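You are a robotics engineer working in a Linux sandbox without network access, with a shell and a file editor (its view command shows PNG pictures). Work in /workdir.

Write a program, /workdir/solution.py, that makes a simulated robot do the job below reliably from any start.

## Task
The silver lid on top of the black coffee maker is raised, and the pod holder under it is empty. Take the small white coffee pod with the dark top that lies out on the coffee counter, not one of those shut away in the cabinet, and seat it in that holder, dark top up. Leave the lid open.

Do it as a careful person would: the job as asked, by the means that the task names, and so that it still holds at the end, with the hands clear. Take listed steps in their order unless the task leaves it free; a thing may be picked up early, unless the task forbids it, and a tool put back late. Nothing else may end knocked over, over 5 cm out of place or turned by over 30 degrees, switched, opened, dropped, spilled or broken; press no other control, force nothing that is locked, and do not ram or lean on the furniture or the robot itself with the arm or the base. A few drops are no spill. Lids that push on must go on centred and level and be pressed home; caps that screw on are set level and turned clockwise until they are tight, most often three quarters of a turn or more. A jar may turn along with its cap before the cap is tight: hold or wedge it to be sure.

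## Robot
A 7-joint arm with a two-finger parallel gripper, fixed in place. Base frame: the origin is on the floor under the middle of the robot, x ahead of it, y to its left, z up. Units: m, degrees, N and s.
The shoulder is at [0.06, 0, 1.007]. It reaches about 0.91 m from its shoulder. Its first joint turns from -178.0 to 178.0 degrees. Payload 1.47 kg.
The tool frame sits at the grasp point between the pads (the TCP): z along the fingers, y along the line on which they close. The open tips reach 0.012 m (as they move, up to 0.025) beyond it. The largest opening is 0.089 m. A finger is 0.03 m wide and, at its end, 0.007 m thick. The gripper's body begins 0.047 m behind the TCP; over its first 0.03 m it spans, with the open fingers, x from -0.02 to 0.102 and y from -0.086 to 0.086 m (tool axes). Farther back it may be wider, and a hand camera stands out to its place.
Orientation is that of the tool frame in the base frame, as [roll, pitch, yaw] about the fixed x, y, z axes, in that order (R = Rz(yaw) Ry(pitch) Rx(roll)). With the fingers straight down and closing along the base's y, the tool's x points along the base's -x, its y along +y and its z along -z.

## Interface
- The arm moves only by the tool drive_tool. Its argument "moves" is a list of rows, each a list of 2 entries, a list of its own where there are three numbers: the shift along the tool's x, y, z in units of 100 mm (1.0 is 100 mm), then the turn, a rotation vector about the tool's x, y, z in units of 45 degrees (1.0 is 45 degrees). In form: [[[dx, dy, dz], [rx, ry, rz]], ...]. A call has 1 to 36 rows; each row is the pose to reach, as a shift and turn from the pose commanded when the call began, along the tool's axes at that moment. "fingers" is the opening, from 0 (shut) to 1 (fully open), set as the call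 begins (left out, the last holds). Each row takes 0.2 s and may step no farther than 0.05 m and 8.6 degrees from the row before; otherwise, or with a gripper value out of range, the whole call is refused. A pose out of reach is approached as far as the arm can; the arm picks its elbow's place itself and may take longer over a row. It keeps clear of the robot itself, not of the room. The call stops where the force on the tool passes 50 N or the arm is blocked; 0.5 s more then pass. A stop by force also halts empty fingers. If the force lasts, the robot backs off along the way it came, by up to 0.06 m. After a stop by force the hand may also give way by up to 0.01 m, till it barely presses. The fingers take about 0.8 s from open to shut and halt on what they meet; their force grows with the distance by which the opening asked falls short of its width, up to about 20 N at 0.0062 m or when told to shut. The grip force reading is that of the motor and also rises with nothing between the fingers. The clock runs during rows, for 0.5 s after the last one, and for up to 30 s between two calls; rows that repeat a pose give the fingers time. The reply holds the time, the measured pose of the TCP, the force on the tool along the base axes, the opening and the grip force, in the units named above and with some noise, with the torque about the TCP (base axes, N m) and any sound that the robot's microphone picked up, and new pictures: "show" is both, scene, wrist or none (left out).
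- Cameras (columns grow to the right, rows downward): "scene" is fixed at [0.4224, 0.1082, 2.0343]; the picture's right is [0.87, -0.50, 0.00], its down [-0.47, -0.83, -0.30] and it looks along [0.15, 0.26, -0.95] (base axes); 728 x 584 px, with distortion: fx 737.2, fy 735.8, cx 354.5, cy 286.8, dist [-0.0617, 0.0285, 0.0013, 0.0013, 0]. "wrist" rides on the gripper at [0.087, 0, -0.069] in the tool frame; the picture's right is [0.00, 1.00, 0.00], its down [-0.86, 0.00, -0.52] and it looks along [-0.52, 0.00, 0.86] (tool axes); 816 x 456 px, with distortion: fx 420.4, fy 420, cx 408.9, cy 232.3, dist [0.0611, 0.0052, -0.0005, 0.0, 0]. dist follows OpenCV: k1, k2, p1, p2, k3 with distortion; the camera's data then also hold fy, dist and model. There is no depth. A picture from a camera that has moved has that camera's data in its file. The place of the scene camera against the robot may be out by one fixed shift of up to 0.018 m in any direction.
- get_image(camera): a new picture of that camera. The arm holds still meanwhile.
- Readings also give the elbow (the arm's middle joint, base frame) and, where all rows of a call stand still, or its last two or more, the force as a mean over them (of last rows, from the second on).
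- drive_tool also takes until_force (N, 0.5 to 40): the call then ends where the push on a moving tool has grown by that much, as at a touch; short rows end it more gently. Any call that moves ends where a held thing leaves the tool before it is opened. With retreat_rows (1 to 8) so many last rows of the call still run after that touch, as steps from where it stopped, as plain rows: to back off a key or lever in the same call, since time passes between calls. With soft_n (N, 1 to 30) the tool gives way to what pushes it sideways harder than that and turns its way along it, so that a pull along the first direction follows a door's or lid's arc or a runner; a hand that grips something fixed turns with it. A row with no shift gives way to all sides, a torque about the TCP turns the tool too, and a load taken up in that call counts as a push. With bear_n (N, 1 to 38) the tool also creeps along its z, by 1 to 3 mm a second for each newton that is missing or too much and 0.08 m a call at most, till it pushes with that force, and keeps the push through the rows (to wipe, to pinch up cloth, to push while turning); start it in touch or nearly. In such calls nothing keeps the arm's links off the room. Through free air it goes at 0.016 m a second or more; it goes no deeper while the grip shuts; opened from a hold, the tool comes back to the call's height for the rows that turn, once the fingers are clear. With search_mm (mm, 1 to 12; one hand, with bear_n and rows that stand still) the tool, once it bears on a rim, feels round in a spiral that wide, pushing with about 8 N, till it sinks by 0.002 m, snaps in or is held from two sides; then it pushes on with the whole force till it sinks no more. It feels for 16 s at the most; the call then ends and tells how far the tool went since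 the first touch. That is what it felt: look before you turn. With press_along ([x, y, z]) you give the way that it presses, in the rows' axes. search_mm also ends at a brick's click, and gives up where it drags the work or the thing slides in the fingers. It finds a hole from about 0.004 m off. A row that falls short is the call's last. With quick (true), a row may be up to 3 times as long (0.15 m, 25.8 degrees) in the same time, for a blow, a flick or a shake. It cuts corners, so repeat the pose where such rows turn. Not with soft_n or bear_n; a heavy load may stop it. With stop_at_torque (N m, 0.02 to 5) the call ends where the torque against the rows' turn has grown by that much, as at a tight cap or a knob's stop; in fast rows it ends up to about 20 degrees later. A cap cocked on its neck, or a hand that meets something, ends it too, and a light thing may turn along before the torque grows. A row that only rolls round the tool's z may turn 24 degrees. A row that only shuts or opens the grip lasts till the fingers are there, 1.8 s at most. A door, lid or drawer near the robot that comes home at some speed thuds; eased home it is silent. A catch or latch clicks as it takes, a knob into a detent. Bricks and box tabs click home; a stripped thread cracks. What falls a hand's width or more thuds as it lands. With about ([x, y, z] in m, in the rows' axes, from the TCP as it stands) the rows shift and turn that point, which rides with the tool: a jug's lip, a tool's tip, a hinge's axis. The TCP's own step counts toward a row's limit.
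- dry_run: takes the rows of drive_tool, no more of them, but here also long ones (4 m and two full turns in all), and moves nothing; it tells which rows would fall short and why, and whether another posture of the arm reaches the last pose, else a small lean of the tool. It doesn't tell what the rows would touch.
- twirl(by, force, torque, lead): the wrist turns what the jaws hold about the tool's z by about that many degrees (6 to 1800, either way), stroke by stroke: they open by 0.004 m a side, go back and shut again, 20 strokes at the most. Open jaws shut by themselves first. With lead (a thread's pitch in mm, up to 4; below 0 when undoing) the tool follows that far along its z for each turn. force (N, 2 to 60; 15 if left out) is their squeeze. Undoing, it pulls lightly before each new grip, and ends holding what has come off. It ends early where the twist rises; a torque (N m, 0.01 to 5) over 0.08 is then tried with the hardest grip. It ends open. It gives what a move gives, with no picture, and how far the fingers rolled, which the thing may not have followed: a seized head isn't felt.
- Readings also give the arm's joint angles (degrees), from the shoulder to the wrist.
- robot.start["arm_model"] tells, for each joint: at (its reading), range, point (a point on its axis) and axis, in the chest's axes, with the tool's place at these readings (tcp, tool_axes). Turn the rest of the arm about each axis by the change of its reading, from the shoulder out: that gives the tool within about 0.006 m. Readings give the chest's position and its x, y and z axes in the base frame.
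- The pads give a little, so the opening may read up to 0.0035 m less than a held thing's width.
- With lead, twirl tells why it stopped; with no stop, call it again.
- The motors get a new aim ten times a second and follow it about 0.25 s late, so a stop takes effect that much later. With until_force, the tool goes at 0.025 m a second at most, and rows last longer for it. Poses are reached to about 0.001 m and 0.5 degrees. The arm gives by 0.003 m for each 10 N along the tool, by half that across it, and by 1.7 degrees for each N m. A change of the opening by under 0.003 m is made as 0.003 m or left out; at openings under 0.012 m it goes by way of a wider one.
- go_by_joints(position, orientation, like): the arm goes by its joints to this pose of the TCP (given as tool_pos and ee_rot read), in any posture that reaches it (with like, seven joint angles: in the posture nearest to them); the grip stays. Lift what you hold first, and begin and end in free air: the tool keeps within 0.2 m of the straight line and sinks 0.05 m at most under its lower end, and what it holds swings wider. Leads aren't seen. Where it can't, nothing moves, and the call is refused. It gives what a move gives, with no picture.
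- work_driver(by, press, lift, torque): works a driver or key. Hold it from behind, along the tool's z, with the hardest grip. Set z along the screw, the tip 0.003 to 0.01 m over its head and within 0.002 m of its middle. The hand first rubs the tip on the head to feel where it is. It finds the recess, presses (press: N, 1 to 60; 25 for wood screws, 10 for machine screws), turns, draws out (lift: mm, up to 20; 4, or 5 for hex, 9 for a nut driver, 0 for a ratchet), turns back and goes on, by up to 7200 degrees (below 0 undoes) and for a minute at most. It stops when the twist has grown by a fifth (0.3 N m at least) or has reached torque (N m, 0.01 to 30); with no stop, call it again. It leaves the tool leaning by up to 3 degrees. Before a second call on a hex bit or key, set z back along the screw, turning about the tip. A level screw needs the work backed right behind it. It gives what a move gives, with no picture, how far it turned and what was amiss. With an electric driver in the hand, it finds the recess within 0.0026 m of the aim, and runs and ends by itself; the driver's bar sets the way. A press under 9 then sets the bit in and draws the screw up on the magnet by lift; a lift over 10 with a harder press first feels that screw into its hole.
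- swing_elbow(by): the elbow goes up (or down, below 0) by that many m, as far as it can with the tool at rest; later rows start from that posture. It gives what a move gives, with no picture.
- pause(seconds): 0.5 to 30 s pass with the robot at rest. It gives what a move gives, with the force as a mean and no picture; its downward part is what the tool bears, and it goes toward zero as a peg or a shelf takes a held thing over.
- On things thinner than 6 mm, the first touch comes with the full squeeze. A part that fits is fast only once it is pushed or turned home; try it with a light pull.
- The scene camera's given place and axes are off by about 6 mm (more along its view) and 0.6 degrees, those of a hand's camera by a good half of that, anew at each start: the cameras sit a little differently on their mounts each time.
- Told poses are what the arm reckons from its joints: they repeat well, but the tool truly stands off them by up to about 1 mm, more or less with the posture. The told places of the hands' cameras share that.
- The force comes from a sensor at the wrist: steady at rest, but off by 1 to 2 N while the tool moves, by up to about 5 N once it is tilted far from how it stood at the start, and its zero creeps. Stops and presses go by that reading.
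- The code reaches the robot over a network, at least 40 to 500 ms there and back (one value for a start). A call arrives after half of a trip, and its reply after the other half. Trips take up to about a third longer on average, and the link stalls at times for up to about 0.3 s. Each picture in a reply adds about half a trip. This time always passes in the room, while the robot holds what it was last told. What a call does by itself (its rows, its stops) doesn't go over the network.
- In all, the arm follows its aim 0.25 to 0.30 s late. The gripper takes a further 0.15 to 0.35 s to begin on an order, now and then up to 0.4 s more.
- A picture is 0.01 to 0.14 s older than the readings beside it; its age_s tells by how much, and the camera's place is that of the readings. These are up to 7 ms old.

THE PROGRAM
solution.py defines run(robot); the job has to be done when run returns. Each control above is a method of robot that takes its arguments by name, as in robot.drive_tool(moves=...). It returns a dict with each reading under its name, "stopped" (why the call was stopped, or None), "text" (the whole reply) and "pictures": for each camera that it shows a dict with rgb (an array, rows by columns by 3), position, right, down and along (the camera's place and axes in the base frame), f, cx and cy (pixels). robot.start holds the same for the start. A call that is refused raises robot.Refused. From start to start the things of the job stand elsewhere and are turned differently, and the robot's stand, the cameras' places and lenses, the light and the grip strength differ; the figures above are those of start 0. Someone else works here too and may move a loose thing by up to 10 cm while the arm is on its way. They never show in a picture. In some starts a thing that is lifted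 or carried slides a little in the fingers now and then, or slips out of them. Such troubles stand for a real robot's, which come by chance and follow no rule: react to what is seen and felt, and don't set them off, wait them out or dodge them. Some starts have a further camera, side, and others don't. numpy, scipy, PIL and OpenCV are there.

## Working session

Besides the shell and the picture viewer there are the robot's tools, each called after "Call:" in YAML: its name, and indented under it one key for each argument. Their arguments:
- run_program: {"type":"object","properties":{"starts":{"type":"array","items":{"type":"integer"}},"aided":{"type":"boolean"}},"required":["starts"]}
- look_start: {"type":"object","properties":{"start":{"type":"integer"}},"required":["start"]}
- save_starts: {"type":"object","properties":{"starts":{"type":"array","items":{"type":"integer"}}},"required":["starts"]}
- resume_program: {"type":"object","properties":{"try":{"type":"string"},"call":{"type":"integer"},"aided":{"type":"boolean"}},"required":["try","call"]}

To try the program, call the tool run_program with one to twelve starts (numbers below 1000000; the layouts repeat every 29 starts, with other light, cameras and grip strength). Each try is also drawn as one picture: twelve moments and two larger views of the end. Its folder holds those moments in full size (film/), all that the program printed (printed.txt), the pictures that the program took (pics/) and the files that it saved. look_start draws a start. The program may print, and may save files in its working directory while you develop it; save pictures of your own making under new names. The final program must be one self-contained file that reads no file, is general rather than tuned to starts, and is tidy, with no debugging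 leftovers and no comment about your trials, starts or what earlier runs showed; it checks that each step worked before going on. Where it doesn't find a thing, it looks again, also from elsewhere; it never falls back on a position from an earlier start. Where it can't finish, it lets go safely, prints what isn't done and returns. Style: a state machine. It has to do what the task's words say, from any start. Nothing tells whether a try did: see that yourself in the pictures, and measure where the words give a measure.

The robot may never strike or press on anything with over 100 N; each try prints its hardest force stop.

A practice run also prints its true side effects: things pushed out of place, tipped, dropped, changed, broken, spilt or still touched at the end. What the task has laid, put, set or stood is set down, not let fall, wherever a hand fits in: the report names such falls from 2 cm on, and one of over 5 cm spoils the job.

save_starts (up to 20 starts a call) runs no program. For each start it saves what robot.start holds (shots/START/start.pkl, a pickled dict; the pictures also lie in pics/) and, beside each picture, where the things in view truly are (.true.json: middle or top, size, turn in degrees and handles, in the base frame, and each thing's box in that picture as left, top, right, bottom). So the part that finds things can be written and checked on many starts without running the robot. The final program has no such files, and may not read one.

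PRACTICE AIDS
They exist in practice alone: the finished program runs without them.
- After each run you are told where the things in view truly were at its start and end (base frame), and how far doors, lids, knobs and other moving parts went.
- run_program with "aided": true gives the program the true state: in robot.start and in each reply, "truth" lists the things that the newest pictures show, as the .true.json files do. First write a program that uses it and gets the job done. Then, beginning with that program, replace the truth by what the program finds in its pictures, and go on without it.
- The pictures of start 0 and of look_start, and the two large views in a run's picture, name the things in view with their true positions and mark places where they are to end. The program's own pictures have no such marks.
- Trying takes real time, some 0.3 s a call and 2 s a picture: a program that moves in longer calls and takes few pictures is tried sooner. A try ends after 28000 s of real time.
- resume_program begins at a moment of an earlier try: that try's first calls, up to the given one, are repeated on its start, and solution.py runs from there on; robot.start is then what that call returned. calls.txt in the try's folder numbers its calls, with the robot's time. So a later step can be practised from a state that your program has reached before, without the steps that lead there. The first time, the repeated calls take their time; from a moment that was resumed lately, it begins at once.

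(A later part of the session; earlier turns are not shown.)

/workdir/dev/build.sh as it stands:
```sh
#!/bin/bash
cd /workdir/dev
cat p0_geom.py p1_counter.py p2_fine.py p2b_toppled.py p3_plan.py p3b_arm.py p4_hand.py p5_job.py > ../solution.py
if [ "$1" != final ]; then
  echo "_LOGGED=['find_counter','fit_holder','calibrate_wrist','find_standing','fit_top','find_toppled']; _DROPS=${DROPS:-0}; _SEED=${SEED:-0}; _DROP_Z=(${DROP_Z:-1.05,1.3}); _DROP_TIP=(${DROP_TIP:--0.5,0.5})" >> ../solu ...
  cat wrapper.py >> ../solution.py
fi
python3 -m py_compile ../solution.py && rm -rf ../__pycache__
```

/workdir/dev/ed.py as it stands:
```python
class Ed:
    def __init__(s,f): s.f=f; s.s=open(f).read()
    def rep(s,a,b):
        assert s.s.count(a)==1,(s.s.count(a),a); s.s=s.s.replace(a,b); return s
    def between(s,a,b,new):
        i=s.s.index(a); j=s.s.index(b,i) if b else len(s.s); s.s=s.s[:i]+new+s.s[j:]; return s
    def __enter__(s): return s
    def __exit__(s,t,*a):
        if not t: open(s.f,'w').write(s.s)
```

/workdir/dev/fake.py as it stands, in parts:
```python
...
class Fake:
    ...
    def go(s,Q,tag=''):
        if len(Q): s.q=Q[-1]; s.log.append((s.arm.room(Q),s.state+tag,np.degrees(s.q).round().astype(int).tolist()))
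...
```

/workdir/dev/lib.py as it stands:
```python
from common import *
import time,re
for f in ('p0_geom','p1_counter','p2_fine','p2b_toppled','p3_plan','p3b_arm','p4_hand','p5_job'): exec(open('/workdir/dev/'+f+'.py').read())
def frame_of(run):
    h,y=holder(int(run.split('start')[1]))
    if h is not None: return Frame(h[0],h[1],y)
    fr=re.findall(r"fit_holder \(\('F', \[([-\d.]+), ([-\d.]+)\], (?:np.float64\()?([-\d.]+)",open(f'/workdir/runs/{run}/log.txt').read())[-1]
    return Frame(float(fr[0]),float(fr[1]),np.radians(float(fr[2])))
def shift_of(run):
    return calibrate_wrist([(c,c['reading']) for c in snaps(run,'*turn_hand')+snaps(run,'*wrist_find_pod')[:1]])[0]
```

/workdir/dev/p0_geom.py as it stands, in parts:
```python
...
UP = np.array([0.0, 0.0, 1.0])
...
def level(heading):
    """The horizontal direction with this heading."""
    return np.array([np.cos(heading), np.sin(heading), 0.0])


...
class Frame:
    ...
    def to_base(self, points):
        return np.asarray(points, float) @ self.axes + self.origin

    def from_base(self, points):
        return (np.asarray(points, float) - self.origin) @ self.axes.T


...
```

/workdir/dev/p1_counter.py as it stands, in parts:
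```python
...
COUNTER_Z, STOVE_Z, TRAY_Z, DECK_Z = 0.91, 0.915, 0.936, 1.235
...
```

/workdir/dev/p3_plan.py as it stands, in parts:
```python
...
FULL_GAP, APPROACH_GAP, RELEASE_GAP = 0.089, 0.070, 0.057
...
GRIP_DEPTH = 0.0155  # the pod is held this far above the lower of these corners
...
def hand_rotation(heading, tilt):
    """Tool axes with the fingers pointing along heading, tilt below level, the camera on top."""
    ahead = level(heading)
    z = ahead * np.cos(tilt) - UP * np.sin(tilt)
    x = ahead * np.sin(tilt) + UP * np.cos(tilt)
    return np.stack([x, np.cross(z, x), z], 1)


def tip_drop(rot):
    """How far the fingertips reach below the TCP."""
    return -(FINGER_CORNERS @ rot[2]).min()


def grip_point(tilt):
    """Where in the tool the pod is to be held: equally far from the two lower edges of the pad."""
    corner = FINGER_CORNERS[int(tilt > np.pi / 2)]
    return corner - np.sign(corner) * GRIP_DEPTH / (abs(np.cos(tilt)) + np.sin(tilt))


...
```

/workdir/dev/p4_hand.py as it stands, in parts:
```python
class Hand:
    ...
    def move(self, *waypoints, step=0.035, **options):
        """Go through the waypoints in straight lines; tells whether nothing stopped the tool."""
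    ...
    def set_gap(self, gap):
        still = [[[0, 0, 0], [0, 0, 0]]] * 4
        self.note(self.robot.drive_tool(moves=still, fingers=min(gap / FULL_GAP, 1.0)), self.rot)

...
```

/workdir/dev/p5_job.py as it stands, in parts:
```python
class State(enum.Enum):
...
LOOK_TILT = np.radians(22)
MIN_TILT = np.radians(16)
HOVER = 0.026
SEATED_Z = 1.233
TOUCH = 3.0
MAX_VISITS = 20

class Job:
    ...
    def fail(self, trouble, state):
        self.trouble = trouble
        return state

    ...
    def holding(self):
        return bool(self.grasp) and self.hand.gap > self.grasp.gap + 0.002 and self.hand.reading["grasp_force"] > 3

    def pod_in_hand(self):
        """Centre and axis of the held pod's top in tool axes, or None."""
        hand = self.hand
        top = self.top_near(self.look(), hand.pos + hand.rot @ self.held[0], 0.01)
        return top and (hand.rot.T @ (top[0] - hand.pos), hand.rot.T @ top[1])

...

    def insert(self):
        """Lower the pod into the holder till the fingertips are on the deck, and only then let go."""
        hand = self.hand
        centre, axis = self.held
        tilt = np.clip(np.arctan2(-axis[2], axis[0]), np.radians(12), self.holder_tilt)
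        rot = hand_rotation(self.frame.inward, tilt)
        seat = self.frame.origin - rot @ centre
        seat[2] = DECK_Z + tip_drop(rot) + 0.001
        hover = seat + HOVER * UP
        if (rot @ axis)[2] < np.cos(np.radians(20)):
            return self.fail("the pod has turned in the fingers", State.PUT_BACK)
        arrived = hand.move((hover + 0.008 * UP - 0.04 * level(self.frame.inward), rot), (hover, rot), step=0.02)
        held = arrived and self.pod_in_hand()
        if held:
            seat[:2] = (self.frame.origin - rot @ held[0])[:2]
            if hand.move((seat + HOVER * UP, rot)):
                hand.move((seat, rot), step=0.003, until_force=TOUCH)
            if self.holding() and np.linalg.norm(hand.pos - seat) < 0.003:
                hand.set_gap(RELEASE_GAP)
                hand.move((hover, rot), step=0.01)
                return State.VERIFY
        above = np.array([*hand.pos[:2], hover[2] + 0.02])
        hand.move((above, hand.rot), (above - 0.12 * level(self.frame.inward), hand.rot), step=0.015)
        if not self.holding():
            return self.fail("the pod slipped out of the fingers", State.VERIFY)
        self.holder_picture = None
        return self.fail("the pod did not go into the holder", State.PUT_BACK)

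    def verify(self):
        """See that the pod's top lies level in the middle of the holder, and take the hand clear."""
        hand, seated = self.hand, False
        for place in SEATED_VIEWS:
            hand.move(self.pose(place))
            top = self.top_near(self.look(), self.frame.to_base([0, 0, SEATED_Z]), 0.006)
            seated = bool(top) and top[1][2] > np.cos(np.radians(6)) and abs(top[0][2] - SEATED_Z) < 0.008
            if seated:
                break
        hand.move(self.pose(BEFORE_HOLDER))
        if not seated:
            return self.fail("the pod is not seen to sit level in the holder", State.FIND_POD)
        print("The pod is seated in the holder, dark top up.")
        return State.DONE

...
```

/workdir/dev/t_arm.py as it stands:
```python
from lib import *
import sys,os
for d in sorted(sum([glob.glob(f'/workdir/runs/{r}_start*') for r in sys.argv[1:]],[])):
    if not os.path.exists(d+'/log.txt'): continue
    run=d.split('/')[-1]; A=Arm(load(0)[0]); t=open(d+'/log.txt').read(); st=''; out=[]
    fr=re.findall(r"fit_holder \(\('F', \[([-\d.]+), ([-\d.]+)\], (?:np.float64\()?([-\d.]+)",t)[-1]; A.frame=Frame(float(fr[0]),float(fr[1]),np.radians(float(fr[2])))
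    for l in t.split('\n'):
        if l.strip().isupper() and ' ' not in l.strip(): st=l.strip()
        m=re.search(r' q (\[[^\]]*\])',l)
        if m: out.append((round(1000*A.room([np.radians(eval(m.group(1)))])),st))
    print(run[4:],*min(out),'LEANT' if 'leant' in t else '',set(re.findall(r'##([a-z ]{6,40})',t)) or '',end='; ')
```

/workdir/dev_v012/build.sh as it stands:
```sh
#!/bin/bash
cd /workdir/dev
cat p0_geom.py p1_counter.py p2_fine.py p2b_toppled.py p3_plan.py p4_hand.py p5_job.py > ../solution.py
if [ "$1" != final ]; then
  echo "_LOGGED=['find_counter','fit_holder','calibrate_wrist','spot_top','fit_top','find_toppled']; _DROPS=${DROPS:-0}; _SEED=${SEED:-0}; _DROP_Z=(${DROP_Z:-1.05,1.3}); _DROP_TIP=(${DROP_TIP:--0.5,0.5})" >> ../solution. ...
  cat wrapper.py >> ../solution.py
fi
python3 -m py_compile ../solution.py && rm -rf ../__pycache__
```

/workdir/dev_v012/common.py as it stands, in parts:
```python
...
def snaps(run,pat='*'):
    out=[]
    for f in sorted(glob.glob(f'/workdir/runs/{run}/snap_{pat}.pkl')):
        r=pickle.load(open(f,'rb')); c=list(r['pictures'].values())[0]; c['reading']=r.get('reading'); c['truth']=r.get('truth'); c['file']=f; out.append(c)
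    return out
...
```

```bash
cd /workdir/dev && python3 t_arm.py 022 026; echo; cat > t_marg.py <<'E'
from lib import *
import sys
for d in sorted(sum([glob.glob(f'/workdir/runs/{r}_start*') for r in sys.argv[1:]],[])):
    t=open(d+'/log.txt').read()
    if 'INSERT' not in t: continue
    run=d.split('/')[-1]; F=frame_of(run); ins=t.split('INSERT\n')[-1].split('VERIFY')[0]
    Fz=np.array([eval(x) for x in re.findall(r' F (\[[^\]]*\])',ins)]); tilt=int(re.findall(r' by -?\d+ (\d+)',t)[-1])
    held=np.array(eval(re.findall(r'held \((\[[^\]]*\]), (\[[^\]]*\])',t)[-1][0])); ax=np.array(eval(re.findall(r'held \((\[[^\]]*\]), (\[[^\]]*\])',t)[-1][1]))
    c=[x for x in snaps(run,'*insert')][-1]; p=np.array([x['centre'] for x in c['truth'] if x['name']=='coffee pod'][0])
    print(run[4:],'tilt',tilt,round(np.degrees(np.arctan2(-ax[2],ax[0]))),'slide',np.round((held-grip_point(np.radians(tilt)))*1000).astype(int),'dF %.1f'%np.abs(Fz-Fz[1]).max(),'hover',np.round(F.from_base(p)[:2]*1000).astype(int),'STOP' if 'stopped' in ins else '',end=' | ' )
E
python3 t_marg.py 022 026
```

```text
start40 72 APPROACH  ; start42 51 FIND_POD  ; start43 81 APPROACH  ; start44 91 APPROACH  ; start46 76 FIND_POD  ; start47 125 APPROACH  ; start48 58 TURN_HAND  ; start49 56 TURN_HAND  ; start51 91 VERIFY  ; start52 92 APPROACH  ; start53 48 FIND_POD  ; start55 56 APPROACH  ; start200 59 APPROACH  ; start201 67 APPROACH  ; start202 81 TURN_HAND  ; start203 69 FIND_POD  ; start204 105 TURN_HAND  ; start205 69 TURN_HAND  ; start206 76 TURN_HAND  ; start207 90 VERIFY  ; start208 75 APPROACH  ; start209 106 VERIFY  ; start42 74 CARRY  ; start53 53 TURN_HAND  ; 
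start40 tilt 34 30 slide [-5  1  3] dF 0.6 hover [0 3]  | start43 tilt 34 32 slide [ 2  0 -2] dF 0.7 hover [-1  1]  | start44 tilt 31 29 slide [ 0 -1  0] dF 0.3 hover [1 0]  | start46 tilt 34 33 slide [2 0 0] dF 0.5 hover [-1  1]  | start47 tilt 31 29 slide [ 0 -1  0] dF 0.2 hover [-2  0]  | start48 tilt 34 31 slide [ 2  0 -1] dF 0.4 hover [1 1]  | start49 tilt 34 33 slide [1 0 0] dF 0.2 hover [0 1]  | start51 tilt 34 33 slide [-3  0  2] dF 0.4 hover [0 0]  | start52 tilt 25 23 slide [-4  0  1] dF 0.4 hover [1 1]  | start55 tilt 34 30 slide [1 0 0] dF 0.6 hover [1 0]  | start200 tilt 34 31 slide [-1  0  0] dF 0.4 hover [0 1]  | start201 tilt 34 33 slide [ 0  0 -1] dF 0.3 hover [ 1 -1]  | start202 tilt 34 33 slide [-7  0  4] dF 0.4 hover [0 3]  | start203 tilt 34 31 slide [0 0 2] dF 0.3 hover [0 0]  | start204 tilt 16 16 slide [1 0 0] dF 0.3 hover [2 2]  | start205 tilt 34 31 slide [0 0 0] dF 0.4 hover [1 1]  | start206 tilt 34 33 slide [ 0  0 -1] dF 0.5 hover [1 2]  | start207 tilt 19 18 slide [ 1 -1  0] dF 0.4 hover [ 0 -1]  | start208 tilt 25 26 slide [-3  0  1] dF 0.5 hover [-1  1]  | start209 tilt 34 34 slide [-4 -1  2] dF 0.7 hover [1 0]  | start42 tilt 34 32 slide [-1  0 -1] dF 0.2 hover [0 0]  | start53 tilt 34 33 slide [-7  0  4] dF 0.3 hover [1 0]  | 
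```

```bash
cd /workdir/dev && python3 - <<'E'
from ed import Ed
with Ed('p5_job.py') as e:
    e.between("    def insert(self):","    def verify(self):",'''    def insert(self):
        """Lower the pod into the holder till the fingertips are on the deck, and only then let go."""
        hand, back = self.hand, -level(self.frame.inward)
        centre, axis = self.held
        tilt = np.clip(np.arctan2(-axis[2], axis[0]), np.radians(12), self.holder_tilt)
        rot = hand_rotation(self.frame.inward, tilt)
        if (rot @ axis)[2] < np.cos(MAX_LEAN):
            return self.fail("the pod has turned in the fingers", State.PUT_BACK)
        hover = self.frame.to_base([0, 0, DECK_Z + GRIP_DEPTH + HOVER]) - rot @ centre
        arrived = hand.move((hover + 0.008 * UP + 0.04 * back, rot), (hover, rot), step=0.02)
        held = arrived and self.pod_in_hand()
        if held and (rot @ held[1])[2] > np.cos(MAX_LEAN):
            hover[:2] = (self.frame.origin - rot @ held[0])[:2]
            seat = np.array([*hover[:2], DECK_Z + tip_drop(rot) + 0.001])
            if hand.move((hover, rot)):
                hand.move((seat, rot), step=0.003, until_force=TOUCH)
            if self.holding() and np.linalg.norm(hand.pos - seat) < 0.003:
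                hand.set_gap(RELEASE_GAP)
                hand.move((seat + HOVER * UP, rot), step=0.01)
                return State.VERIFY
        above = np.array([*hand.pos[:2], hover[2] + 0.02])
        hand.move((above, hand.rot), (above + 0.12 * back, hand.rot), step=0.015)
        if not self.holding():
            return self.fail("the pod slipped out of the fingers", State.VERIFY)
        self.holder_picture = None
        return self.fail("the pod did not go into the holder", State.PUT_BACK)

''')
    e.rep("MIN_TILT = np.radians(16)\nHOVER = 0.026\nSEATED_Z = 1.233\nTOUCH = 3.0\n","""MIN_TILT = np.radians(16)  # of the hand on the counter
MAX_LEAN = np.radians(20)  # of a pod that is to go into the holder
HOVER = 0.027  # height of the last stop over the holder
SEATED_Z = 1.233  # of the seated pod's top
TOUCH = 3.0  # N
""")
E
sed -n '/def insert/,/def verify/p' p5_job.py | tail -5; ./build.sh && OMP_NUM_THREADS=1 python3 fake.py | cut -c1-60 | awk '{printf "%s %s %s %s | ",$1,$2,$3,$8}'
```

```text
            return self.fail("the pod slipped out of the fingers", State.VERIFY)
        self.holder_picture = None
        return self.fail("the pod did not go into the holder", State.PUT_BACK)

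    def verify(self):
0 True 0 60 | 1 True 0 108 | 2 True 0 74 | 3 True 0 71 | 4 True 0 86 | 5 True 0 81 | 6 True 0 92 | 7 True 0 91 | 8 True 0 77 | 9 True 0 50 | 10 True 0 41 | 11 True 0 84 | 12 True 0 92 | 13 True 0 50 | 14 True 0 75 | 15 True 0 91 | 16 True 0 96 | 17 True 0 66 | 18 True 0 119 | 19 True 0 74 | 20 True 0 59 | 21 True 0 60 | 22 True 0 82 | 23 True 0 122 | 24 True 0 61 | 25 True 0 90 | 26 True 0 87 | 27 True 0 54 | 28 True 0 83 | 
```

```bash
cd /workdir/dev && ./build.sh final && grep -c "pickle\|open(\|_LOGGED\|truth" ../solution.py; grep -n "print(" ../solution.py; awk 'length>120' ../solution.py | wc -l; md5sum ../solution.py; rm -rf /workdir/dev_v027 && mkdir /workdir/dev_v027 && cp p*.py /workdir/dev_v027/
```

```text
0
1192:        print("The pod is seated in the holder, dark top up.")
1215:        print(f"Not done: the pod is not seated in the holder, because {self.trouble}.")
0
13edc514b2df07130bcc75cf21042d3b  ../solution.py
```

Call:
run_program:
  starts: [297,298,299,300,301,302,303,304,305,306,307,308]

```text
start 297: the program ran to its end; ended at 119 s after 71 calls; force stops 0; side effects: none; picture: runs/027_start297/film.png
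truly, at the start (base frame, m): coffee pod middle [0.511, 0.215, 0.926], turned -146.0 degrees; pod holder top [0.723, 0.436, 1.2], turned -45.0 degrees; oven light switch middle [0.507, 0.05, 0.828], slid to -0.0 (shut 0.0, open 0.014); toothpick jar middle [0.382, 0.339, 0.953], turned -45.0 degrees
truly, at the end (base frame, m): coffee pod middle [0.722, 0.434, 1.216], turned -123.0 degrees; pod holder top [0.723, 0.436, 1.2], turned -45.0 degrees; coffee stop key middle [0.567, 0.482, 1.239], slid to -0.0 (shut 0.0, open 0.003); cup key middle [0.546, 0.503, 1.239], slid to -0.0 (shut 0.0, open 0.003); pot key middle [0.524, 0.524, 1.239], slid to -0.0 (shut 0.0, open 0.003); pod lid middle [0.761, 0.483, 1.323], turned to 85.0 degrees (shut 0.0, open 85.0); filter drawer middle [0.601, 0.528, 1.177], slid to 0.0 (shut 0.0, open 0.125); coffee maker middle [0.706, 0.531, 1.086], turned -45.0 degrees; coffee carafe middle [0.609, 0.533, 1.011], turned 55.0 degrees; water tank middle [0.841, 0.501, 1.102], turned -45.0 degrees; toothpick jar middle [0.382, 0.339, 0.953], turned -45.0 degrees; house rules magnet middle [0.254, 0.524, 1.455], turned 45.0 degrees; mug middle [0.412, 0.518, 0.961], turned -70.0 degrees
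truly, parts that move: oven light switch slides from 0 (shut) to 14 (open) mm: -0 at the start, -0 to -0 on the way, -0 at the end; coffee stop key slides from 0 (shut) to 3 (open) mm: -0 at the start, -0 to -0 on the way, -0 at the end; cup key slides from 0 (shut) to 3 (open) mm: -0 at the start, -0 to -0 on the way, -0 at the end; pot key slides from 0 (shut) to 3 (open) mm: -0 at the start, -0 to -0 on the way, -0 at the end; filter drawer slides from 0 (shut) to 125 (open) mm: 0 at the start, 0 to 0 on the way, 0 at the end; pod lid turns from 0 (shut) to 85 (open) degrees: 85 at the start, 85 to 85 on the way, 85 at the end; oven timer dial turns from 0 (shut) to 270 (open) degrees: 0 at the start, 0 to 0 on the way, 0 at the end
The pod is seated in the holder, dark top up.

start 298: the program ran to its end; ended at 52 s after 36 calls; force stops 0; side effects: none; picture: runs/027_start298/film.png
truly, at the start (base frame, m): coffee pod middle [0.053, 0.638, 0.926], turned -62.0 degrees; pod holder top [0.153, 0.819, 1.2], turned 0.0 degrees
truly, at the end (base frame, m): coffee pod middle [0.152, 0.817, 1.216], turned -103.0 degrees; pod holder top [0.153, 0.819, 1.2], turned 0.0 degrees; coffee stop key middle [0.01, 0.742, 1.239], slid to -0.0 (shut 0.0, open 0.003); cup key middle [-0.02, 0.742, 1.239], slid to -0.0 (shut 0.0, open 0.003); pot key middle [-0.05, 0.742, 1.239], slid to -0.0 (shut 0.0, open 0.003); pod lid middle [0.147, 0.88, 1.323], turned to 85.0 degrees (shut 0.0, open 85.0); filter drawer middle [0.002, 0.798, 1.177], slid to 0.0 (shut 0.0, open 0.125); coffee maker middle [0.074, 0.875, 1.086], turned 0.0 degrees; coffee carafe middle [0.004, 0.807, 1.011], turned 100.0 degrees; water tank middle [0.19, 0.949, 1.102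], turned 0.0 degrees; toothpick jar middle [-0.02, 0.51, 0.953], turned 0.0 degrees; mug middle [-0.125, 0.657, 0.961], turned -25.0 degrees; coffee measure middle [-0.16, 0.915, 1.136], turned 0.0 degrees
truly, parts that move: coffee stop key slides from 0 (shut) to 3 (open) mm: -0 at the start, -0 to -0 on the way, -0 at the end; cup key slides from 0 (shut) to 3 (open) mm: -0 at the start, -0 to -0 on the way, -0 at the end; pot key slides from 0 (shut) to 3 (open) mm: -0 at the start, -0 to -0 on the way, -0 at the end; filter drawer slides from 0 (shut) to 125 (open) mm: 0 at the start, 0 to 0 on the way, 0 at the end; pod lid turns from 0 (shut) to 85 (open) degrees: 85 at the start, 85 to 85 on the way, 85 at the end; oven timer dial turns from 0 (shut) to 270 (open) degrees: 0 at the start, 0 to 0 on the way, 0 at the end; oven light switch slides from 0 (shut) to 14 (open) mm: -0 at the start, -0 to -0 on the way, -0 at the end; front left burner knob turns from 0 (shut) to 200 (open) degrees: 0 at the start, 0 to 0 on the way, 0 at the end
The pod is seated in the holder, dark top up.

start 299: the program ran to its end; ended at 54 s after 37 calls; force stops 0; side effects: none; picture: runs/027_start299/film.png
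truly, at the start (base frame, m): coffee pod middle [0.489, 0.141, 0.926], turned 26.0 degrees; pod holder top [0.687, 0.33, 1.2], turned -45.0 degrees; toothpick jar middle [0.346, 0.233, 0.953], turned -45.0 degrees; oven light switch middle [0.471, -0.056, 0.828], slid to -0.0 (shut 0.0, open 0.014); front left burner knob middle [0.521, -0.108, 0.838], turned to 0.0 degrees (shut 0.0, open 200.0)
truly, at the end (base frame, m): coffee pod middle [0.688, 0.328, 1.216], turned 17.0 degrees; pod holder top [0.687, 0.33, 1.2], turned -45.0 degrees; coffee stop key middle [0.531, 0.376, 1.239], slid to -0.0 (shut 0.0, open 0.003); cup key middle [0.51, 0.397, 1.239], slid to -0.0 (shut 0.0, open 0.003); pot key middle [0.489, 0.418, 1.239], slid to -0.0 (shut 0.0, open 0.003); pod lid middle [0.726, 0.377, 1.323], turned to 85.0 degrees (shut 0.0, open 85.0); filter drawer middle [0.566, 0.422, 1.177], slid to 0.0 (shut 0.0, open 0.125); coffee maker middle [0.671, 0.425, 1.086], turned -45.0 degrees; coffee carafe middle [0.574, 0.427, 1.011], turned 55.0 degrees; water tank middle [0.805, 0.395, 1.102], turned -45.0 degrees; toothpick jar middle [0.346, 0.233, 0.953], turned -45.0 degrees; house rules magnet middle [0.219, 0.418, 1.455], turned 45.0 degrees; mug middle [0.376, 0.412, 0.961], turned -70.0 degrees; coffee measure middle [0.534, 0.619, 1.136], turned -45.0 degrees
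truly, parts that move: oven light switch slides from 0 (shut) to 14 (open) mm: -0 at the start, -0 to -0 on the way, -0 at the end; front left burner knob turns from 0 (shut) to 200 (open) degrees: 0 at the start, 0 to 0 on the way, 0 at the end; coffee stop key slides from 0 (shut) to 3 (open) mm: -0 at the start, -0 to -0 on the way, -0 at the end; cup key slides from 0 (shut) to 3 (open) mm: -0 at the start, -0 to -0 on the way, -0 at the end; pot key slides from 0 (shut) to 3 (open) mm: -0 at the start, -0 to -0 on the way, -0 at the end; filter drawer slides from 0 (shut) to 125 (open) mm: 0 at the start, 0 to 0 on the way, 0 at the end; pod lid turns from 0 (shut) to 85 (open) degrees: 85 at the start, 85 to 85 on the way, 85 at the end; oven timer dial turns from 0 (shut) to 270 (open) degrees: 0 at the start, 0 to 0 on the way, 0 at the end
The pod is seated in the holder, dark top up.

start 300: the program ran to its end; ended at 52 s after 34 calls; force stops 0; side effects: none; picture: runs/027_start300/film.png
truly, at the start (base frame, m): coffee pod middle [0.574, 0.264, 0.926], turned 179.0 degrees; pod holder top [0.723, 0.436, 1.2], turned -45.0 degrees; toothpick jar middle [0.382, 0.339, 0.953], turned -45.0 degrees; oven light switch middle [0.507, 0.05, 0.828], slid to -0.0 (shut 0.0, open 0.014)
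truly, at the end (base frame, m): coffee pod middle [0.721, 0.435, 1.216], turned 145.0 degrees; pod holder top [0.723, 0.436, 1.2], turned -45.0 degrees; coffee stop key middle [0.567, 0.482, 1.239], slid to -0.0 (shut 0.0, open 0.003); cup key middle [0.546, 0.503, 1.239], slid to -0.0 (shut 0.0, open 0.003); pot key middle [0.524, 0.524, 1.239], slid to -0.0 (shut 0.0, open 0.003); pod lid middle [0.761, 0.483, 1.323], turned to 85.0 degrees (shut 0.0, open 85.0); filter drawer middle [0.601, 0.528, 1.177], slid to 0.0 (shut 0.0, open 0.125); coffee maker middle [0.706, 0.531, 1.086], turned -45.0 degrees; coffee carafe middle [0.609, 0.533, 1.011], turned 55.0 degrees; water tank middle [0.841, 0.501, 1.102], turned -45.0 degrees; toothpick jar middle [0.382, 0.339, 0.953], turned -45.0 degrees; house rules magnet middle [0.254, 0.524, 1.455], turned 45.0 degrees; mug middle [0.412, 0.518, 0.961], turned -70.0 degrees
truly, parts that move: oven light switch slides from 0 (shut) to 14 (open) mm: -0 at the start, -0 to -0 on the way, -0 at the end; coffee stop key slides from 0 (shut) to 3 (open) mm: -0 at the start, -0 to -0 on the way, -0 at the end; cup key slides from 0 (shut) to 3 (open) mm: -0 at the start, -0 to -0 on the way, -0 at the end; pot key slides from 0 (shut) to 3 (open) mm: -0 at the start, -0 to -0 on the way, -0 at the end; filter drawer slides from 0 (shut) to 125 (open) mm: 0 at the start, 0 to 0 on the way, 0 at the end; pod lid turns from 0 (shut) to 85 (open) degrees: 85 at the start, 85 to 85 on the way, 85 at the end; oven timer dial turns from 0 (shut) to 270 (open) degrees: 0 at the start, 0 to 0 on the way, 0 at the end; front left burner knob turns from 0 (shut) to 200 (open) degrees: 0 at the start, 0 to 0 on the way, 0 at the end
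The pod is seated in the holder, dark top up.

start 301: the program ran to its end; ended at 58 s after 35 calls; force stops 0; side effects: none; picture: runs/027_start301/film.png
truly, at the start (base frame, m): coffee pod middle [0.449, 0.265, 0.926], turned 15.0 degrees; pod holder top [0.687, 0.4, 1.2], turned -45.0 degrees; toothpick jar middle [0.346, 0.304, 0.953], turned -45.0 degrees; oven light switch middle [0.471, 0.014, 0.828], slid to -0.0 (shut 0.0, open 0.014); front left burner knob middle [0.521, -0.038, 0.838], turned to 0.0 degrees (shut 0.0, open 200.0)
truly, at the end (base frame, m): coffee pod middle [0.685, 0.4, 1.216], turned -19.0 degrees; pod holder top [0.687, 0.4, 1.2], turned -45.0 degrees; coffee stop key middle [0.531, 0.447, 1.239], slid to -0.0 (shut 0.0, open 0.003); cup key middle [0.51, 0.468, 1.239], slid to -0.0 (shut 0.0, open 0.003); pot key middle [0.489, 0.489, 1.239], slid to -0.0 (shut 0.0, open 0.003); pod lid middle [0.726, 0.447, 1.323], turned to 85.0 degrees (shut 0.0, open 85.0); filter drawer middle [0.566, 0.492, 1.177], slid to 0.0 (shut 0.0, open 0.125); coffee maker middle [0.671, 0.496, 1.086], turned -45.0 degrees; coffee carafe middle [0.574, 0.497, 1.011], turned 55.0 degrees; water tank middle [0.805, 0.466, 1.102], turned -45.0 degrees; house rules magnet middle [0.219, 0.488, 1.455], turned 45.0 degrees; mug middle [0.376, 0.482, 0.961], turned -70.0 degrees; coffee measure middle [0.534, 0.689, 1.136], turned -45.0 degrees
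truly, parts that move: oven light switch slides from 0 (shut) to 14 (open) mm: -0 at the start, -0 to -0 on the way, -0 at the end; front left burner knob turns from 0 (shut) to 200 (open) degrees: 0 at the start, 0 to 0 on the way, 0 at the end; coffee stop key slides from 0 (shut) to 3 (open) mm: -0 at the start, -0 to -0 on the way, -0 at the end; cup key slides from 0 (shut) to 3 (open) mm: -0 at the start, -0 to -0 on the way, -0 at the end; pot key slides from 0 (shut) to 3 (open) mm: -0 at the start, -0 to -0 on the way, -0 at the end; filter drawer slides from 0 (shut) to 125 (open) mm: 0 at the start, 0 to 0 on the way, 0 at the end; pod lid turns from 0 (shut) to 85 (open) degrees: 85 at the start, 85 to 85 on the way, 85 at the end; oven timer dial turns from 0 (shut) to 270 (open) degrees: 0 at the start, 0 to 0 on the way, 0 at the end
The pod is seated in the holder, dark top up.

start 302: the program ran to its end; ended at 71 s after 36 calls; force stops 0; side effects: none; picture: runs/027_start302/film.png
truly, at the start (base frame, m): coffee pod middle [0.556, 0.186, 0.926], turned 40.0 degrees; pod holder top [0.723, 0.436, 1.2], turned -45.0 degrees; oven light switch middle [0.507, 0.05, 0.828], slid to -0.0 (shut 0.0, open 0.014)
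truly, at the end (base frame, m): coffee pod middle [0.724, 0.437, 1.216], turned 39.0 degrees; pod holder top [0.723, 0.436, 1.2], turned -45.0 degrees; coffee stop key middle [0.567, 0.482, 1.239], slid to -0.0 (shut 0.0, open 0.003); cup key middle [0.546, 0.503, 1.239], slid to -0.0 (shut 0.0, open 0.003); pot key middle [0.524, 0.524, 1.239], slid to -0.0 (shut 0.0, open 0.003); pod lid middle [0.761, 0.483, 1.323], turned to 85.0 degrees (shut 0.0, open 85.0); filter drawer middle [0.601, 0.528, 1.177], slid to 0.0 (shut 0.0, open 0.125); coffee maker middle [0.706, 0.531, 1.086], turned -45.0 degrees; coffee carafe middle [0.609, 0.533, 1.011], turned 55.0 degrees; water tank middle [0.841, 0.501, 1.102], turned -45.0 degrees; toothpick jar middle [0.382, 0.339, 0.953], turned -45.0 degrees; house rules magnet middle [0.254, 0.524, 1.455], turned 45.0 degrees; mug middle [0.412, 0.518, 0.961], turned -70.0 degrees; coffee measure middle [0.569, 0.725, 1.136], turned -45.0 degrees
truly, parts that move: oven light switch slides from 0 (shut) to 14 (open) mm: -0 at the start, -0 to -0 on the way, -0 at the end; coffee stop key slides from 0 (shut) to 3 (open) mm: -0 at the start, -0 to -0 on the way, -0 at the end; cup key slides from 0 (shut) to 3 (open) mm: -0 at the start, -0 to -0 on the way, -0 at the end; pot key slides from 0 (shut) to 3 (open) mm: -0 at the start, -0 to -0 on the way, -0 at the end; filter drawer slides from 0 (shut) to 125 (open) mm: 0 at the start, 0 to 0 on the way, 0 at the end; pod lid turns from 0 (shut) to 85 (open) degrees: 85 at the start, 85 to 85 on the way, 85 at the end; oven timer dial turns from 0 (shut) to 270 (open) degrees: 0 at the start, 0 to 0 on the way, 0 at the end; front left burner knob turns from 0 (shut) to 200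 (open) degrees: 0 at the start, 0 to 0 on the way, 0 at the end
The pod is seated in the holder, dark top up.

start 303: the program ran to its end; ended at 62 s after 36 calls; force stops 0; side effects: none; picture: runs/027_start303/film.png
truly, at the start (base frame, m): coffee pod middle [0.417, 0.245, 0.926], turned -34.0 degrees; pod holder top [0.652, 0.365, 1.2], turned -45.0 degrees; toothpick jar middle [0.311, 0.269, 0.953], turned -45.0 degrees; oven light switch middle [0.436, -0.021, 0.828], slid to -0.0 (shut 0.0, open 0.014); front left burner knob middle [0.486, -0.073, 0.838], turned to 0.0 degrees (shut 0.0, open 200.0); coffee stop key middle [0.496, 0.411, 1.239], slid to -0.0 (shut 0.0, open 0.003); front left burner grate middle [0.656, -0.006, 0.932], turned -45.0 degrees
truly, at the end (base frame, m): coffee pod middle [0.654, 0.364, 1.216], turned -48.0 degrees; pod holder top [0.652, 0.365, 1.2], turned -45.0 degrees; coffee stop key middle [0.496, 0.411, 1.239], slid to -0.0 (shut 0.0, open 0.003); cup key middle [0.475, 0.432, 1.239], slid to -0.0 (shut 0.0, open 0.003); pot key middle [0.454, 0.454, 1.239], slid to -0.0 (shut 0.0, open 0.003); pod lid middle [0.691, 0.412, 1.323], turned to 85.0 degrees (shut 0.0, open 85.0); filter drawer middle [0.531, 0.457, 1.177], slid to 0.0 (shut 0.0, open 0.125); coffee maker middle [0.636, 0.46, 1.086], turned -45.0 degrees; coffee carafe middle [0.538, 0.462, 1.011], turned 55.0 degrees; water tank middle [0.77, 0.431, 1.102], turned -45.0 degrees; toothpick jar middle [0.311, 0.269, 0.953], turned -45.0 degrees; house rules magnet middle [0.183, 0.453, 1.455], turned 45.0 degrees; mug middle [0.341, 0.447, 0.961], turned -70.0 degrees; coffee measure middle [0.499, 0.654, 1.136],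 turned -45.0 degrees
truly, parts that move: oven light switch slides from 0 (shut) to 14 (open) mm: -0 at the start, -0 to -0 on the way, -0 at the end; front left burner knob turns from 0 (shut) to 200 (open) degrees: 0 at the start, 0 to 0 on the way, 0 at the end; coffee stop key slides from 0 (shut) to 3 (open) mm: -0 at the start, -0 to -0 on the way, -0 at the end; cup key slides from 0 (shut) to 3 (open) mm: -0 at the start, -0 to -0 on the way, -0 at the end; pot key slides from 0 (shut) to 3 (open) mm: -0 at the start, -0 to -0 on the way, -0 at the end; filter drawer slides from 0 (shut) to 125 (open) mm: 0 at the start, 0 to 0 on the way, 0 at the end; pod lid turns from 0 (shut) to 85 (open) degrees: 85 at the start, 85 to 85 on the way, 85 at the end; oven timer dial turns from 0 (shut) to 270 (open) degrees: 0 at the start, 0 to 0 on the way, 0 at the end
The pod is seated in the holder, dark top up.

start 304: the program ran to its end; ended at 51 s after 33 calls; force stops 0; side effects: none; picture: runs/027_start304/film.png
truly, at the start (base frame, m): coffee pod middle [0.555, 0.206, 0.926], turned 123.0 degrees; pod holder top [0.723, 0.365, 1.2], turned -45.0 degrees; toothpick jar middle [0.382, 0.269, 0.953], turned -45.0 degrees; oven light switch middle [0.507, -0.021, 0.828], slid to -0.0 (shut 0.0, open 0.014)
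truly, at the end (base frame, m): coffee pod middle [0.723, 0.365, 1.216], turned 135.0 degrees; pod holder top [0.723, 0.365, 1.2], turned -45.0 degrees; coffee stop key middle [0.567, 0.411, 1.239], slid to -0.0 (shut 0.0, open 0.003); cup key middle [0.546, 0.432, 1.239], slid to -0.0 (shut 0.0, open 0.003); pot key middle [0.524, 0.454, 1.239], slid to -0.0 (shut 0.0, open 0.003); pod lid middle [0.761, 0.412, 1.323], turned to 85.0 degrees (shut 0.0, open 85.0); filter drawer middle [0.601, 0.457, 1.177], slid to 0.0 (shut 0.0, open 0.125); coffee maker middle [0.706, 0.46, 1.086], turned -45.0 degrees; coffee carafe middle [0.609, 0.462, 1.011], turned 55.0 degrees; water tank middle [0.841, 0.431, 1.102], turned -45.0 degrees; toothpick jar middle [0.382, 0.269, 0.953], turned -45.0 degrees; house rules magnet middle [0.254, 0.453, 1.455], turned 45.0 degrees; mug middle [0.412, 0.447, 0.961], turned -70.0 degrees; coffee measure middle [0.569, 0.654, 1.136], turned -45.0 degrees
truly, parts that move: oven light switch slides from 0 (shut) to 14 (open) mm: -0 at the start, -0 to -0 on the way, -0 at the end; coffee stop key slides from 0 (shut) to 3 (open) mm: -0 at the start, -0 to -0 on the way, -0 at the end; cup key slides from 0 (shut) to 3 (open) mm: -0 at the start, -0 to -0 on the way, -0 at the end; pot key slides from 0 (shut) to 3 (open) mm: -0 at the start, -0 to -0 on the way, -0 at the end; filter drawer slides from 0 (shut) to 125 (open) mm: 0 at the start, 0 to 0 on the way, 0 at the end; pod lid turns from 0 (shut) to 85 (open) degrees: 85 at the start, 85 to 85 on the way, 85 at the end; oven timer dial turns from 0 (shut) to 270 (open) degrees: 0 at the start, 0 to 0 on the way, 0 at the end; front left burner knob turns from 0 (shut) to 200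 (open) degrees: 0 at the start, 0 to 0 on the way, 0 at the end
The pod is seated in the holder, dark top up.

start 305: the program ran to its end; ended at 65 s after 36 calls; force stops 0; side effects: none; picture: runs/027_start305/film.png
truly, at the start (base frame, m): coffee pod middle [0.501, 0.212, 0.926], turned 61.0 degrees; pod holder top [0.723, 0.436, 1.2], turned -45.0 degrees; toothpick jar middle [0.382, 0.339, 0.953], turned -45.0 degrees; oven light switch middle [0.507, 0.05, 0.828], slid to -0.0 (shut 0.0, open 0.014)
truly, at the end (base frame, m): coffee pod middle [0.721, 0.435, 1.216], turned 55.0 degrees; pod holder top [0.723, 0.436, 1.2], turned -45.0 degrees; coffee stop key middle [0.567, 0.482, 1.239], slid to -0.0 (shut 0.0, open 0.003); cup key middle [0.546, 0.503, 1.239], slid to -0.0 (shut 0.0, open 0.003); pot key middle [0.524, 0.524, 1.239], slid to -0.0 (shut 0.0, open 0.003); pod lid middle [0.761, 0.483, 1.323], turned to 85.0 degrees (shut 0.0, open 85.0); filter drawer middle [0.601, 0.528, 1.177], slid to 0.0 (shut 0.0, open 0.125); coffee maker middle [0.706, 0.531, 1.086], turned -45.0 degrees; coffee carafe middle [0.609, 0.533, 1.011], turned 55.0 degrees; water tank middle [0.841, 0.501, 1.102], turned -45.0 degrees; toothpick jar middle [0.382, 0.339, 0.953], turned -45.0 degrees; house rules magnet middle [0.254, 0.524, 1.455], turned 45.0 degrees; mug middle [0.412, 0.518, 0.961], turned -70.0 degrees
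truly, parts that move: oven light switch slides from 0 (shut) to 14 (open) mm: -0 at the start, -0 to -0 on the way, -0 at the end; coffee stop key slides from 0 (shut) to 3 (open) mm: -0 at the start, -0 to -0 on the way, -0 at the end; cup key slides from 0 (shut) to 3 (open) mm: -0 at the start, -0 to -0 on the way, -0 at the end; pot key slides from 0 (shut) to 3 (open) mm: -0 at the start, -0 to -0 on the way, -0 at the end; pod lid turns from 0 (shut) to 85 (open) degrees: 85 at the start, 85 to 85 on the way, 85 at the end; filter drawer slides from 0 (shut) to 125 (open) mm: 0 at the start, 0 to 0 on the way, 0 at the end; oven timer dial turns from 0 (shut) to 270 (open) degrees: 0 at the start, 0 to 0 on the way, 0 at the end; front left burner knob turns from 0 (shut) to 200 (open) degrees: 0 at the start, 0 to 0 on the way, 0 at the end
The pod is seated in the holder, dark top up.

start 306: the program ran to its end; ended at 63 s after 35 calls; force stops 0; side effects: none; picture: runs/027_start306/film.png
truly, at the start (base frame, m): coffee pod middle [0.433, 0.317, 0.926], turned 119.0 degrees; pod holder top [0.687, 0.4, 1.2], turned -45.0 degrees; toothpick jar middle [0.346, 0.304, 0.953], turned -45.0 degrees; oven light switch middle [0.471, 0.014, 0.828], slid to -0.0 (shut 0.0, open 0.014); front left burner knob middle [0.521, -0.038, 0.838], turned to 0.0 degrees (shut 0.0, open 200.0)
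truly, at the end (base frame, m): coffee pod middle [0.686, 0.399, 1.216], turned 25.0 degrees; pod holder top [0.687, 0.4, 1.2], turned -45.0 degrees; coffee stop key middle [0.531, 0.447, 1.239], slid to -0.0 (shut 0.0, open 0.003); cup key middle [0.51, 0.468, 1.239], slid to -0.0 (shut 0.0, open 0.003); pot key middle [0.489, 0.489, 1.239], slid to -0.0 (shut 0.0, open 0.003); pod lid middle [0.726, 0.447, 1.323], turned to 85.0 degrees (shut 0.0, open 85.0); filter drawer middle [0.566, 0.492, 1.177], slid to 0.0 (shut 0.0, open 0.125); coffee maker middle [0.671, 0.496, 1.086], turned -45.0 degrees; coffee carafe middle [0.574, 0.497, 1.011], turned 55.0 degrees; water tank middle [0.805, 0.466, 1.102], turned -45.0 degrees; toothpick jar middle [0.346, 0.304, 0.953], turned -45.0 degrees; house rules magnet middle [0.219, 0.488, 1.455], turned 45.0 degrees; mug middle [0.376, 0.482, 0.961], turned -70.0 degrees; coffee measure middle [0.534, 0.689, 1.136], turned -45.0 degrees
truly, parts that move: oven light switch slides from 0 (shut) to 14 (open) mm: -0 at the start, -0 to -0 on the way, -0 at the end; front left burner knob turns from 0 (shut) to 200 (open) degrees: 0 at the start, 0 to 0 on the way, 0 at the end; coffee stop key slides from 0 (shut) to 3 (open) mm: -0 at the start, -0 to -0 on the way, -0 at the end; cup key slides from 0 (shut) to 3 (open) mm: -0 at the start, -0 to -0 on the way, -0 at the end; pot key slides from 0 (shut) to 3 (open) mm: -0 at the start, -0 to -0 on the way, -0 at the end; filter drawer slides from 0 (shut) to 125 (open) mm: 0 at the start, 0 to 0 on the way, 0 at the end; pod lid turns from 0 (shut) to 85 (open) degrees: 85 at the start, 85 to 85 on the way, 85 at the end; oven timer dial turns from 0 (shut) to 270 (open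) degrees: 0 at the start, 0 to 0 on the way, 0 at the end
The pod is seated in the holder, dark top up.

start 307: the program ran to its end; ended at 57 s after 35 calls; force stops 0; side effects: none; picture: runs/027_start307/film.png
truly, at the start (base frame, m): coffee pod middle [0.413, 0.366, 0.926], turned 19.0 degrees; pod holder top [0.617, 0.4, 1.2], turned -45.0 degrees; toothpick jar middle [0.276, 0.304, 0.953], turned -45.0 degrees; oven light switch middle [0.401, 0.014, 0.828], slid to -0.0 (shut 0.0, open 0.014); front left burner grate middle [0.621, 0.03, 0.932], turned -45.0 degrees; front left burner knob middle [0.45, -0.038, 0.838], turned to 0.0 degrees (shut 0.0, open 200.0); coffee stop key middle [0.461, 0.447, 1.239], slid to -0.0 (shut 0.0, open 0.003); cup key middle [0.439, 0.468, 1.239], slid to -0.0 (shut 0.0, open 0.003)
truly, at the end (base frame, m): coffee pod middle [0.619, 0.399, 1.216], turned -26.0 degrees; pod holder top [0.617, 0.4, 1.2], turned -45.0 degrees; coffee stop key middle [0.461, 0.447, 1.239], slid to -0.0 (shut 0.0, open 0.003); cup key middle [0.439, 0.468, 1.239], slid to -0.0 (shut 0.0, open 0.003); pot key middle [0.418, 0.489, 1.239], slid to -0.0 (shut 0.0, open 0.003); pod lid middle [0.655, 0.447, 1.323], turned to 85.0 degrees (shut 0.0, open 85.0); filter drawer middle [0.495, 0.492, 1.177], slid to 0.0 (shut 0.0, open 0.125); coffee maker middle [0.6, 0.496, 1.086], turned -45.0 degrees; coffee carafe middle [0.503, 0.497, 1.011], turned 55.0 degrees; water tank middle [0.735, 0.466, 1.102], turned -45.0 degrees; toothpick jar middle [0.276, 0.304, 0.953], turned -45.0 degrees; house rules magnet middle [0.148, 0.488, 1.455], turned 45.0 degrees; mug middle [0.305, 0.482, 0.961], turned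 -70.0 degrees; coffee measure middle [0.463, 0.689, 1.136], turned -45.0 degrees
truly, parts that move: oven light switch slides from 0 (shut) to 14 (open) mm: -0 at the start, -0 to -0 on the way, -0 at the end; front left burner knob turns from 0 (shut) to 200 (open) degrees: 0 at the start, 0 to 0 on the way, 0 at the end; coffee stop key slides from 0 (shut) to 3 (open) mm: -0 at the start, -0 to -0 on the way, -0 at the end; cup key slides from 0 (shut) to 3 (open) mm: -0 at the start, -0 to -0 on the way, -0 at the end; pot key slides from 0 (shut) to 3 (open) mm: -0 at the start, -0 to -0 on the way, -0 at the end; filter drawer slides from 0 (shut) to 125 (open) mm: 0 at the start, 0 to 0 on the way, 0 at the end; pod lid turns from 0 (shut) to 85 (open) degrees: 85 at the start, 85 to 85 on the way, 85 at the end; oven timer dial turns from 0 (shut) to 270 (open) degrees: 0 at the start, 0 to 0 on the way, 0 at the end
The pod is seated in the holder, dark top up.

start 308: the program ran to its end; ended at 56 s after 36 calls; force stops 0; side effects: none; picture: runs/027_start308/film.png
truly, at the start (base frame, m): coffee pod middle [0.597, 0.296, 0.926], turned 58.0 degrees; pod holder top [0.723, 0.436, 1.2], turned -45.0 degrees; toothpick jar middle [0.382, 0.339, 0.953], turned -45.0 degrees; oven light switch middle [0.507, 0.05, 0.828], slid to -0.0 (shut 0.0, open 0.014)
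truly, at the end (base frame, m): coffee pod middle [0.722, 0.433, 1.216], turned 53.0 degrees; pod holder top [0.723, 0.436, 1.2], turned -45.0 degrees; coffee stop key middle [0.567, 0.482, 1.239], slid to -0.0 (shut 0.0, open 0.003); cup key middle [0.546, 0.503, 1.239], slid to -0.0 (shut 0.0, open 0.003); pot key middle [0.524, 0.524, 1.239], slid to -0.0 (shut 0.0, open 0.003); pod lid middle [0.761, 0.483, 1.323], turned to 85.0 degrees (shut 0.0, open 85.0); filter drawer middle [0.601, 0.528, 1.177], slid to 0.0 (shut 0.0, open 0.125); coffee maker middle [0.706, 0.531, 1.086], turned -45.0 degrees; coffee carafe middle [0.609, 0.533, 1.011], turned 55.0 degrees; water tank middle [0.841, 0.501, 1.102], turned -45.0 degrees; toothpick jar middle [0.382, 0.339, 0.953], turned -45.0 degrees; house rules magnet middle [0.254, 0.524, 1.455], turned 45.0 degrees; mug middle [0.412, 0.518, 0.961], turned -70.0 degrees
truly, parts that move: oven light switch slides from 0 (shut) to 14 (open) mm: -0 at the start, -0 to -0 on the way, -0 at the end; coffee stop key slides from 0 (shut) to 3 (open) mm: -0 at the start, -0 to -0 on the way, -0 at the end; cup key slides from 0 (shut) to 3 (open) mm: -0 at the start, -0 to -0 on the way, -0 at the end; pot key slides from 0 (shut) to 3 (open) mm: -0 at the start, -0 to -0 on the way, -0 at the end; filter drawer slides from 0 (shut) to 125 (open) mm: 0 at the start, 0 to 0 on the way, 0 at the end; pod lid turns from 0 (shut) to 85 (open) degrees: 85 at the start, 85 to 85 on the way, 85 at the end; oven timer dial turns from 0 (shut) to 270 (open) degrees: 0 at the start, 0 to 0 on the way, 0 at the end; front left burner knob turns from 0 (shut) to 200 (open) degrees: 0 at the start, 0 to 0 on the way, 0 at the end
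The pod is seated in the holder, dark top up.
```

```bash
cd /workdir/runs/027_start297 && ls . film | head -30 | tr '\n' ' '; ls pics | tr '\n' ' ' | cut -c1-500; sed -n 24,36p calls.txt | cut -c1-170; python3 - <<'E'
import glob,numpy as np
from PIL import Image
T=[Image.open(f).crop((640,620,1280,980)).resize((384,216)) for f in sorted(glob.glob('/workdir/runs/027_start*/film.png'))]
Image.fromarray(np.vstack([np.hstack([np.array(t) for t in T[k:k+3]]) for k in range(0,12,3)])).save('/tmp/ends.png')
E
```

```text
.: calls.txt film film.png pics printed.txt solution.py  film: 00_0s.png 01_15s.png 02_21s.png 03_34s.png 04_46s.png 05_58s.png 06_64s.png 07_76s.png 08_91s.png 09_103s.png 10_109s.png 11_119s.png 000_scene.json 000_scene.png 000_side.json 000_side.png 000_wrist.json 000_wrist.png 005_wrist.json 005_wrist.png 008_wrist.json 008_wrist.png 010_wrist.json 010_wrist.png 016_wrist.json 016_wrist.png 019_wrist.json 019_wrist.png 022_wrist.json 022_wrist.png 024_wrist.json 024_wrist.png 033_wrist.json 033_wrist.png 037_wrist.json 037_wrist.png 040_wrist.json 040_wrist.png 061_wrist.json 061_wrist.png 067_wrist.json 067_wrist.png 069_wrist.json 069_wrist.png 072_wrist.json 072_wrist.png 078_wrist
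24 38.2 s drive_tool
25 40.3 s drive_tool
26 42.8 s drive_tool
27 42.9 s get_image
28 45.9 s dry_run
29 49.2 s drive_tool
30 49.3 s get_image
31 51.8 s drive_tool
32 51.9 s get_image
33 54.5 s drive_tool
34 55.4 s drive_tool
35 58.1 s drive_tool
36 59.6 s drive_tool
```

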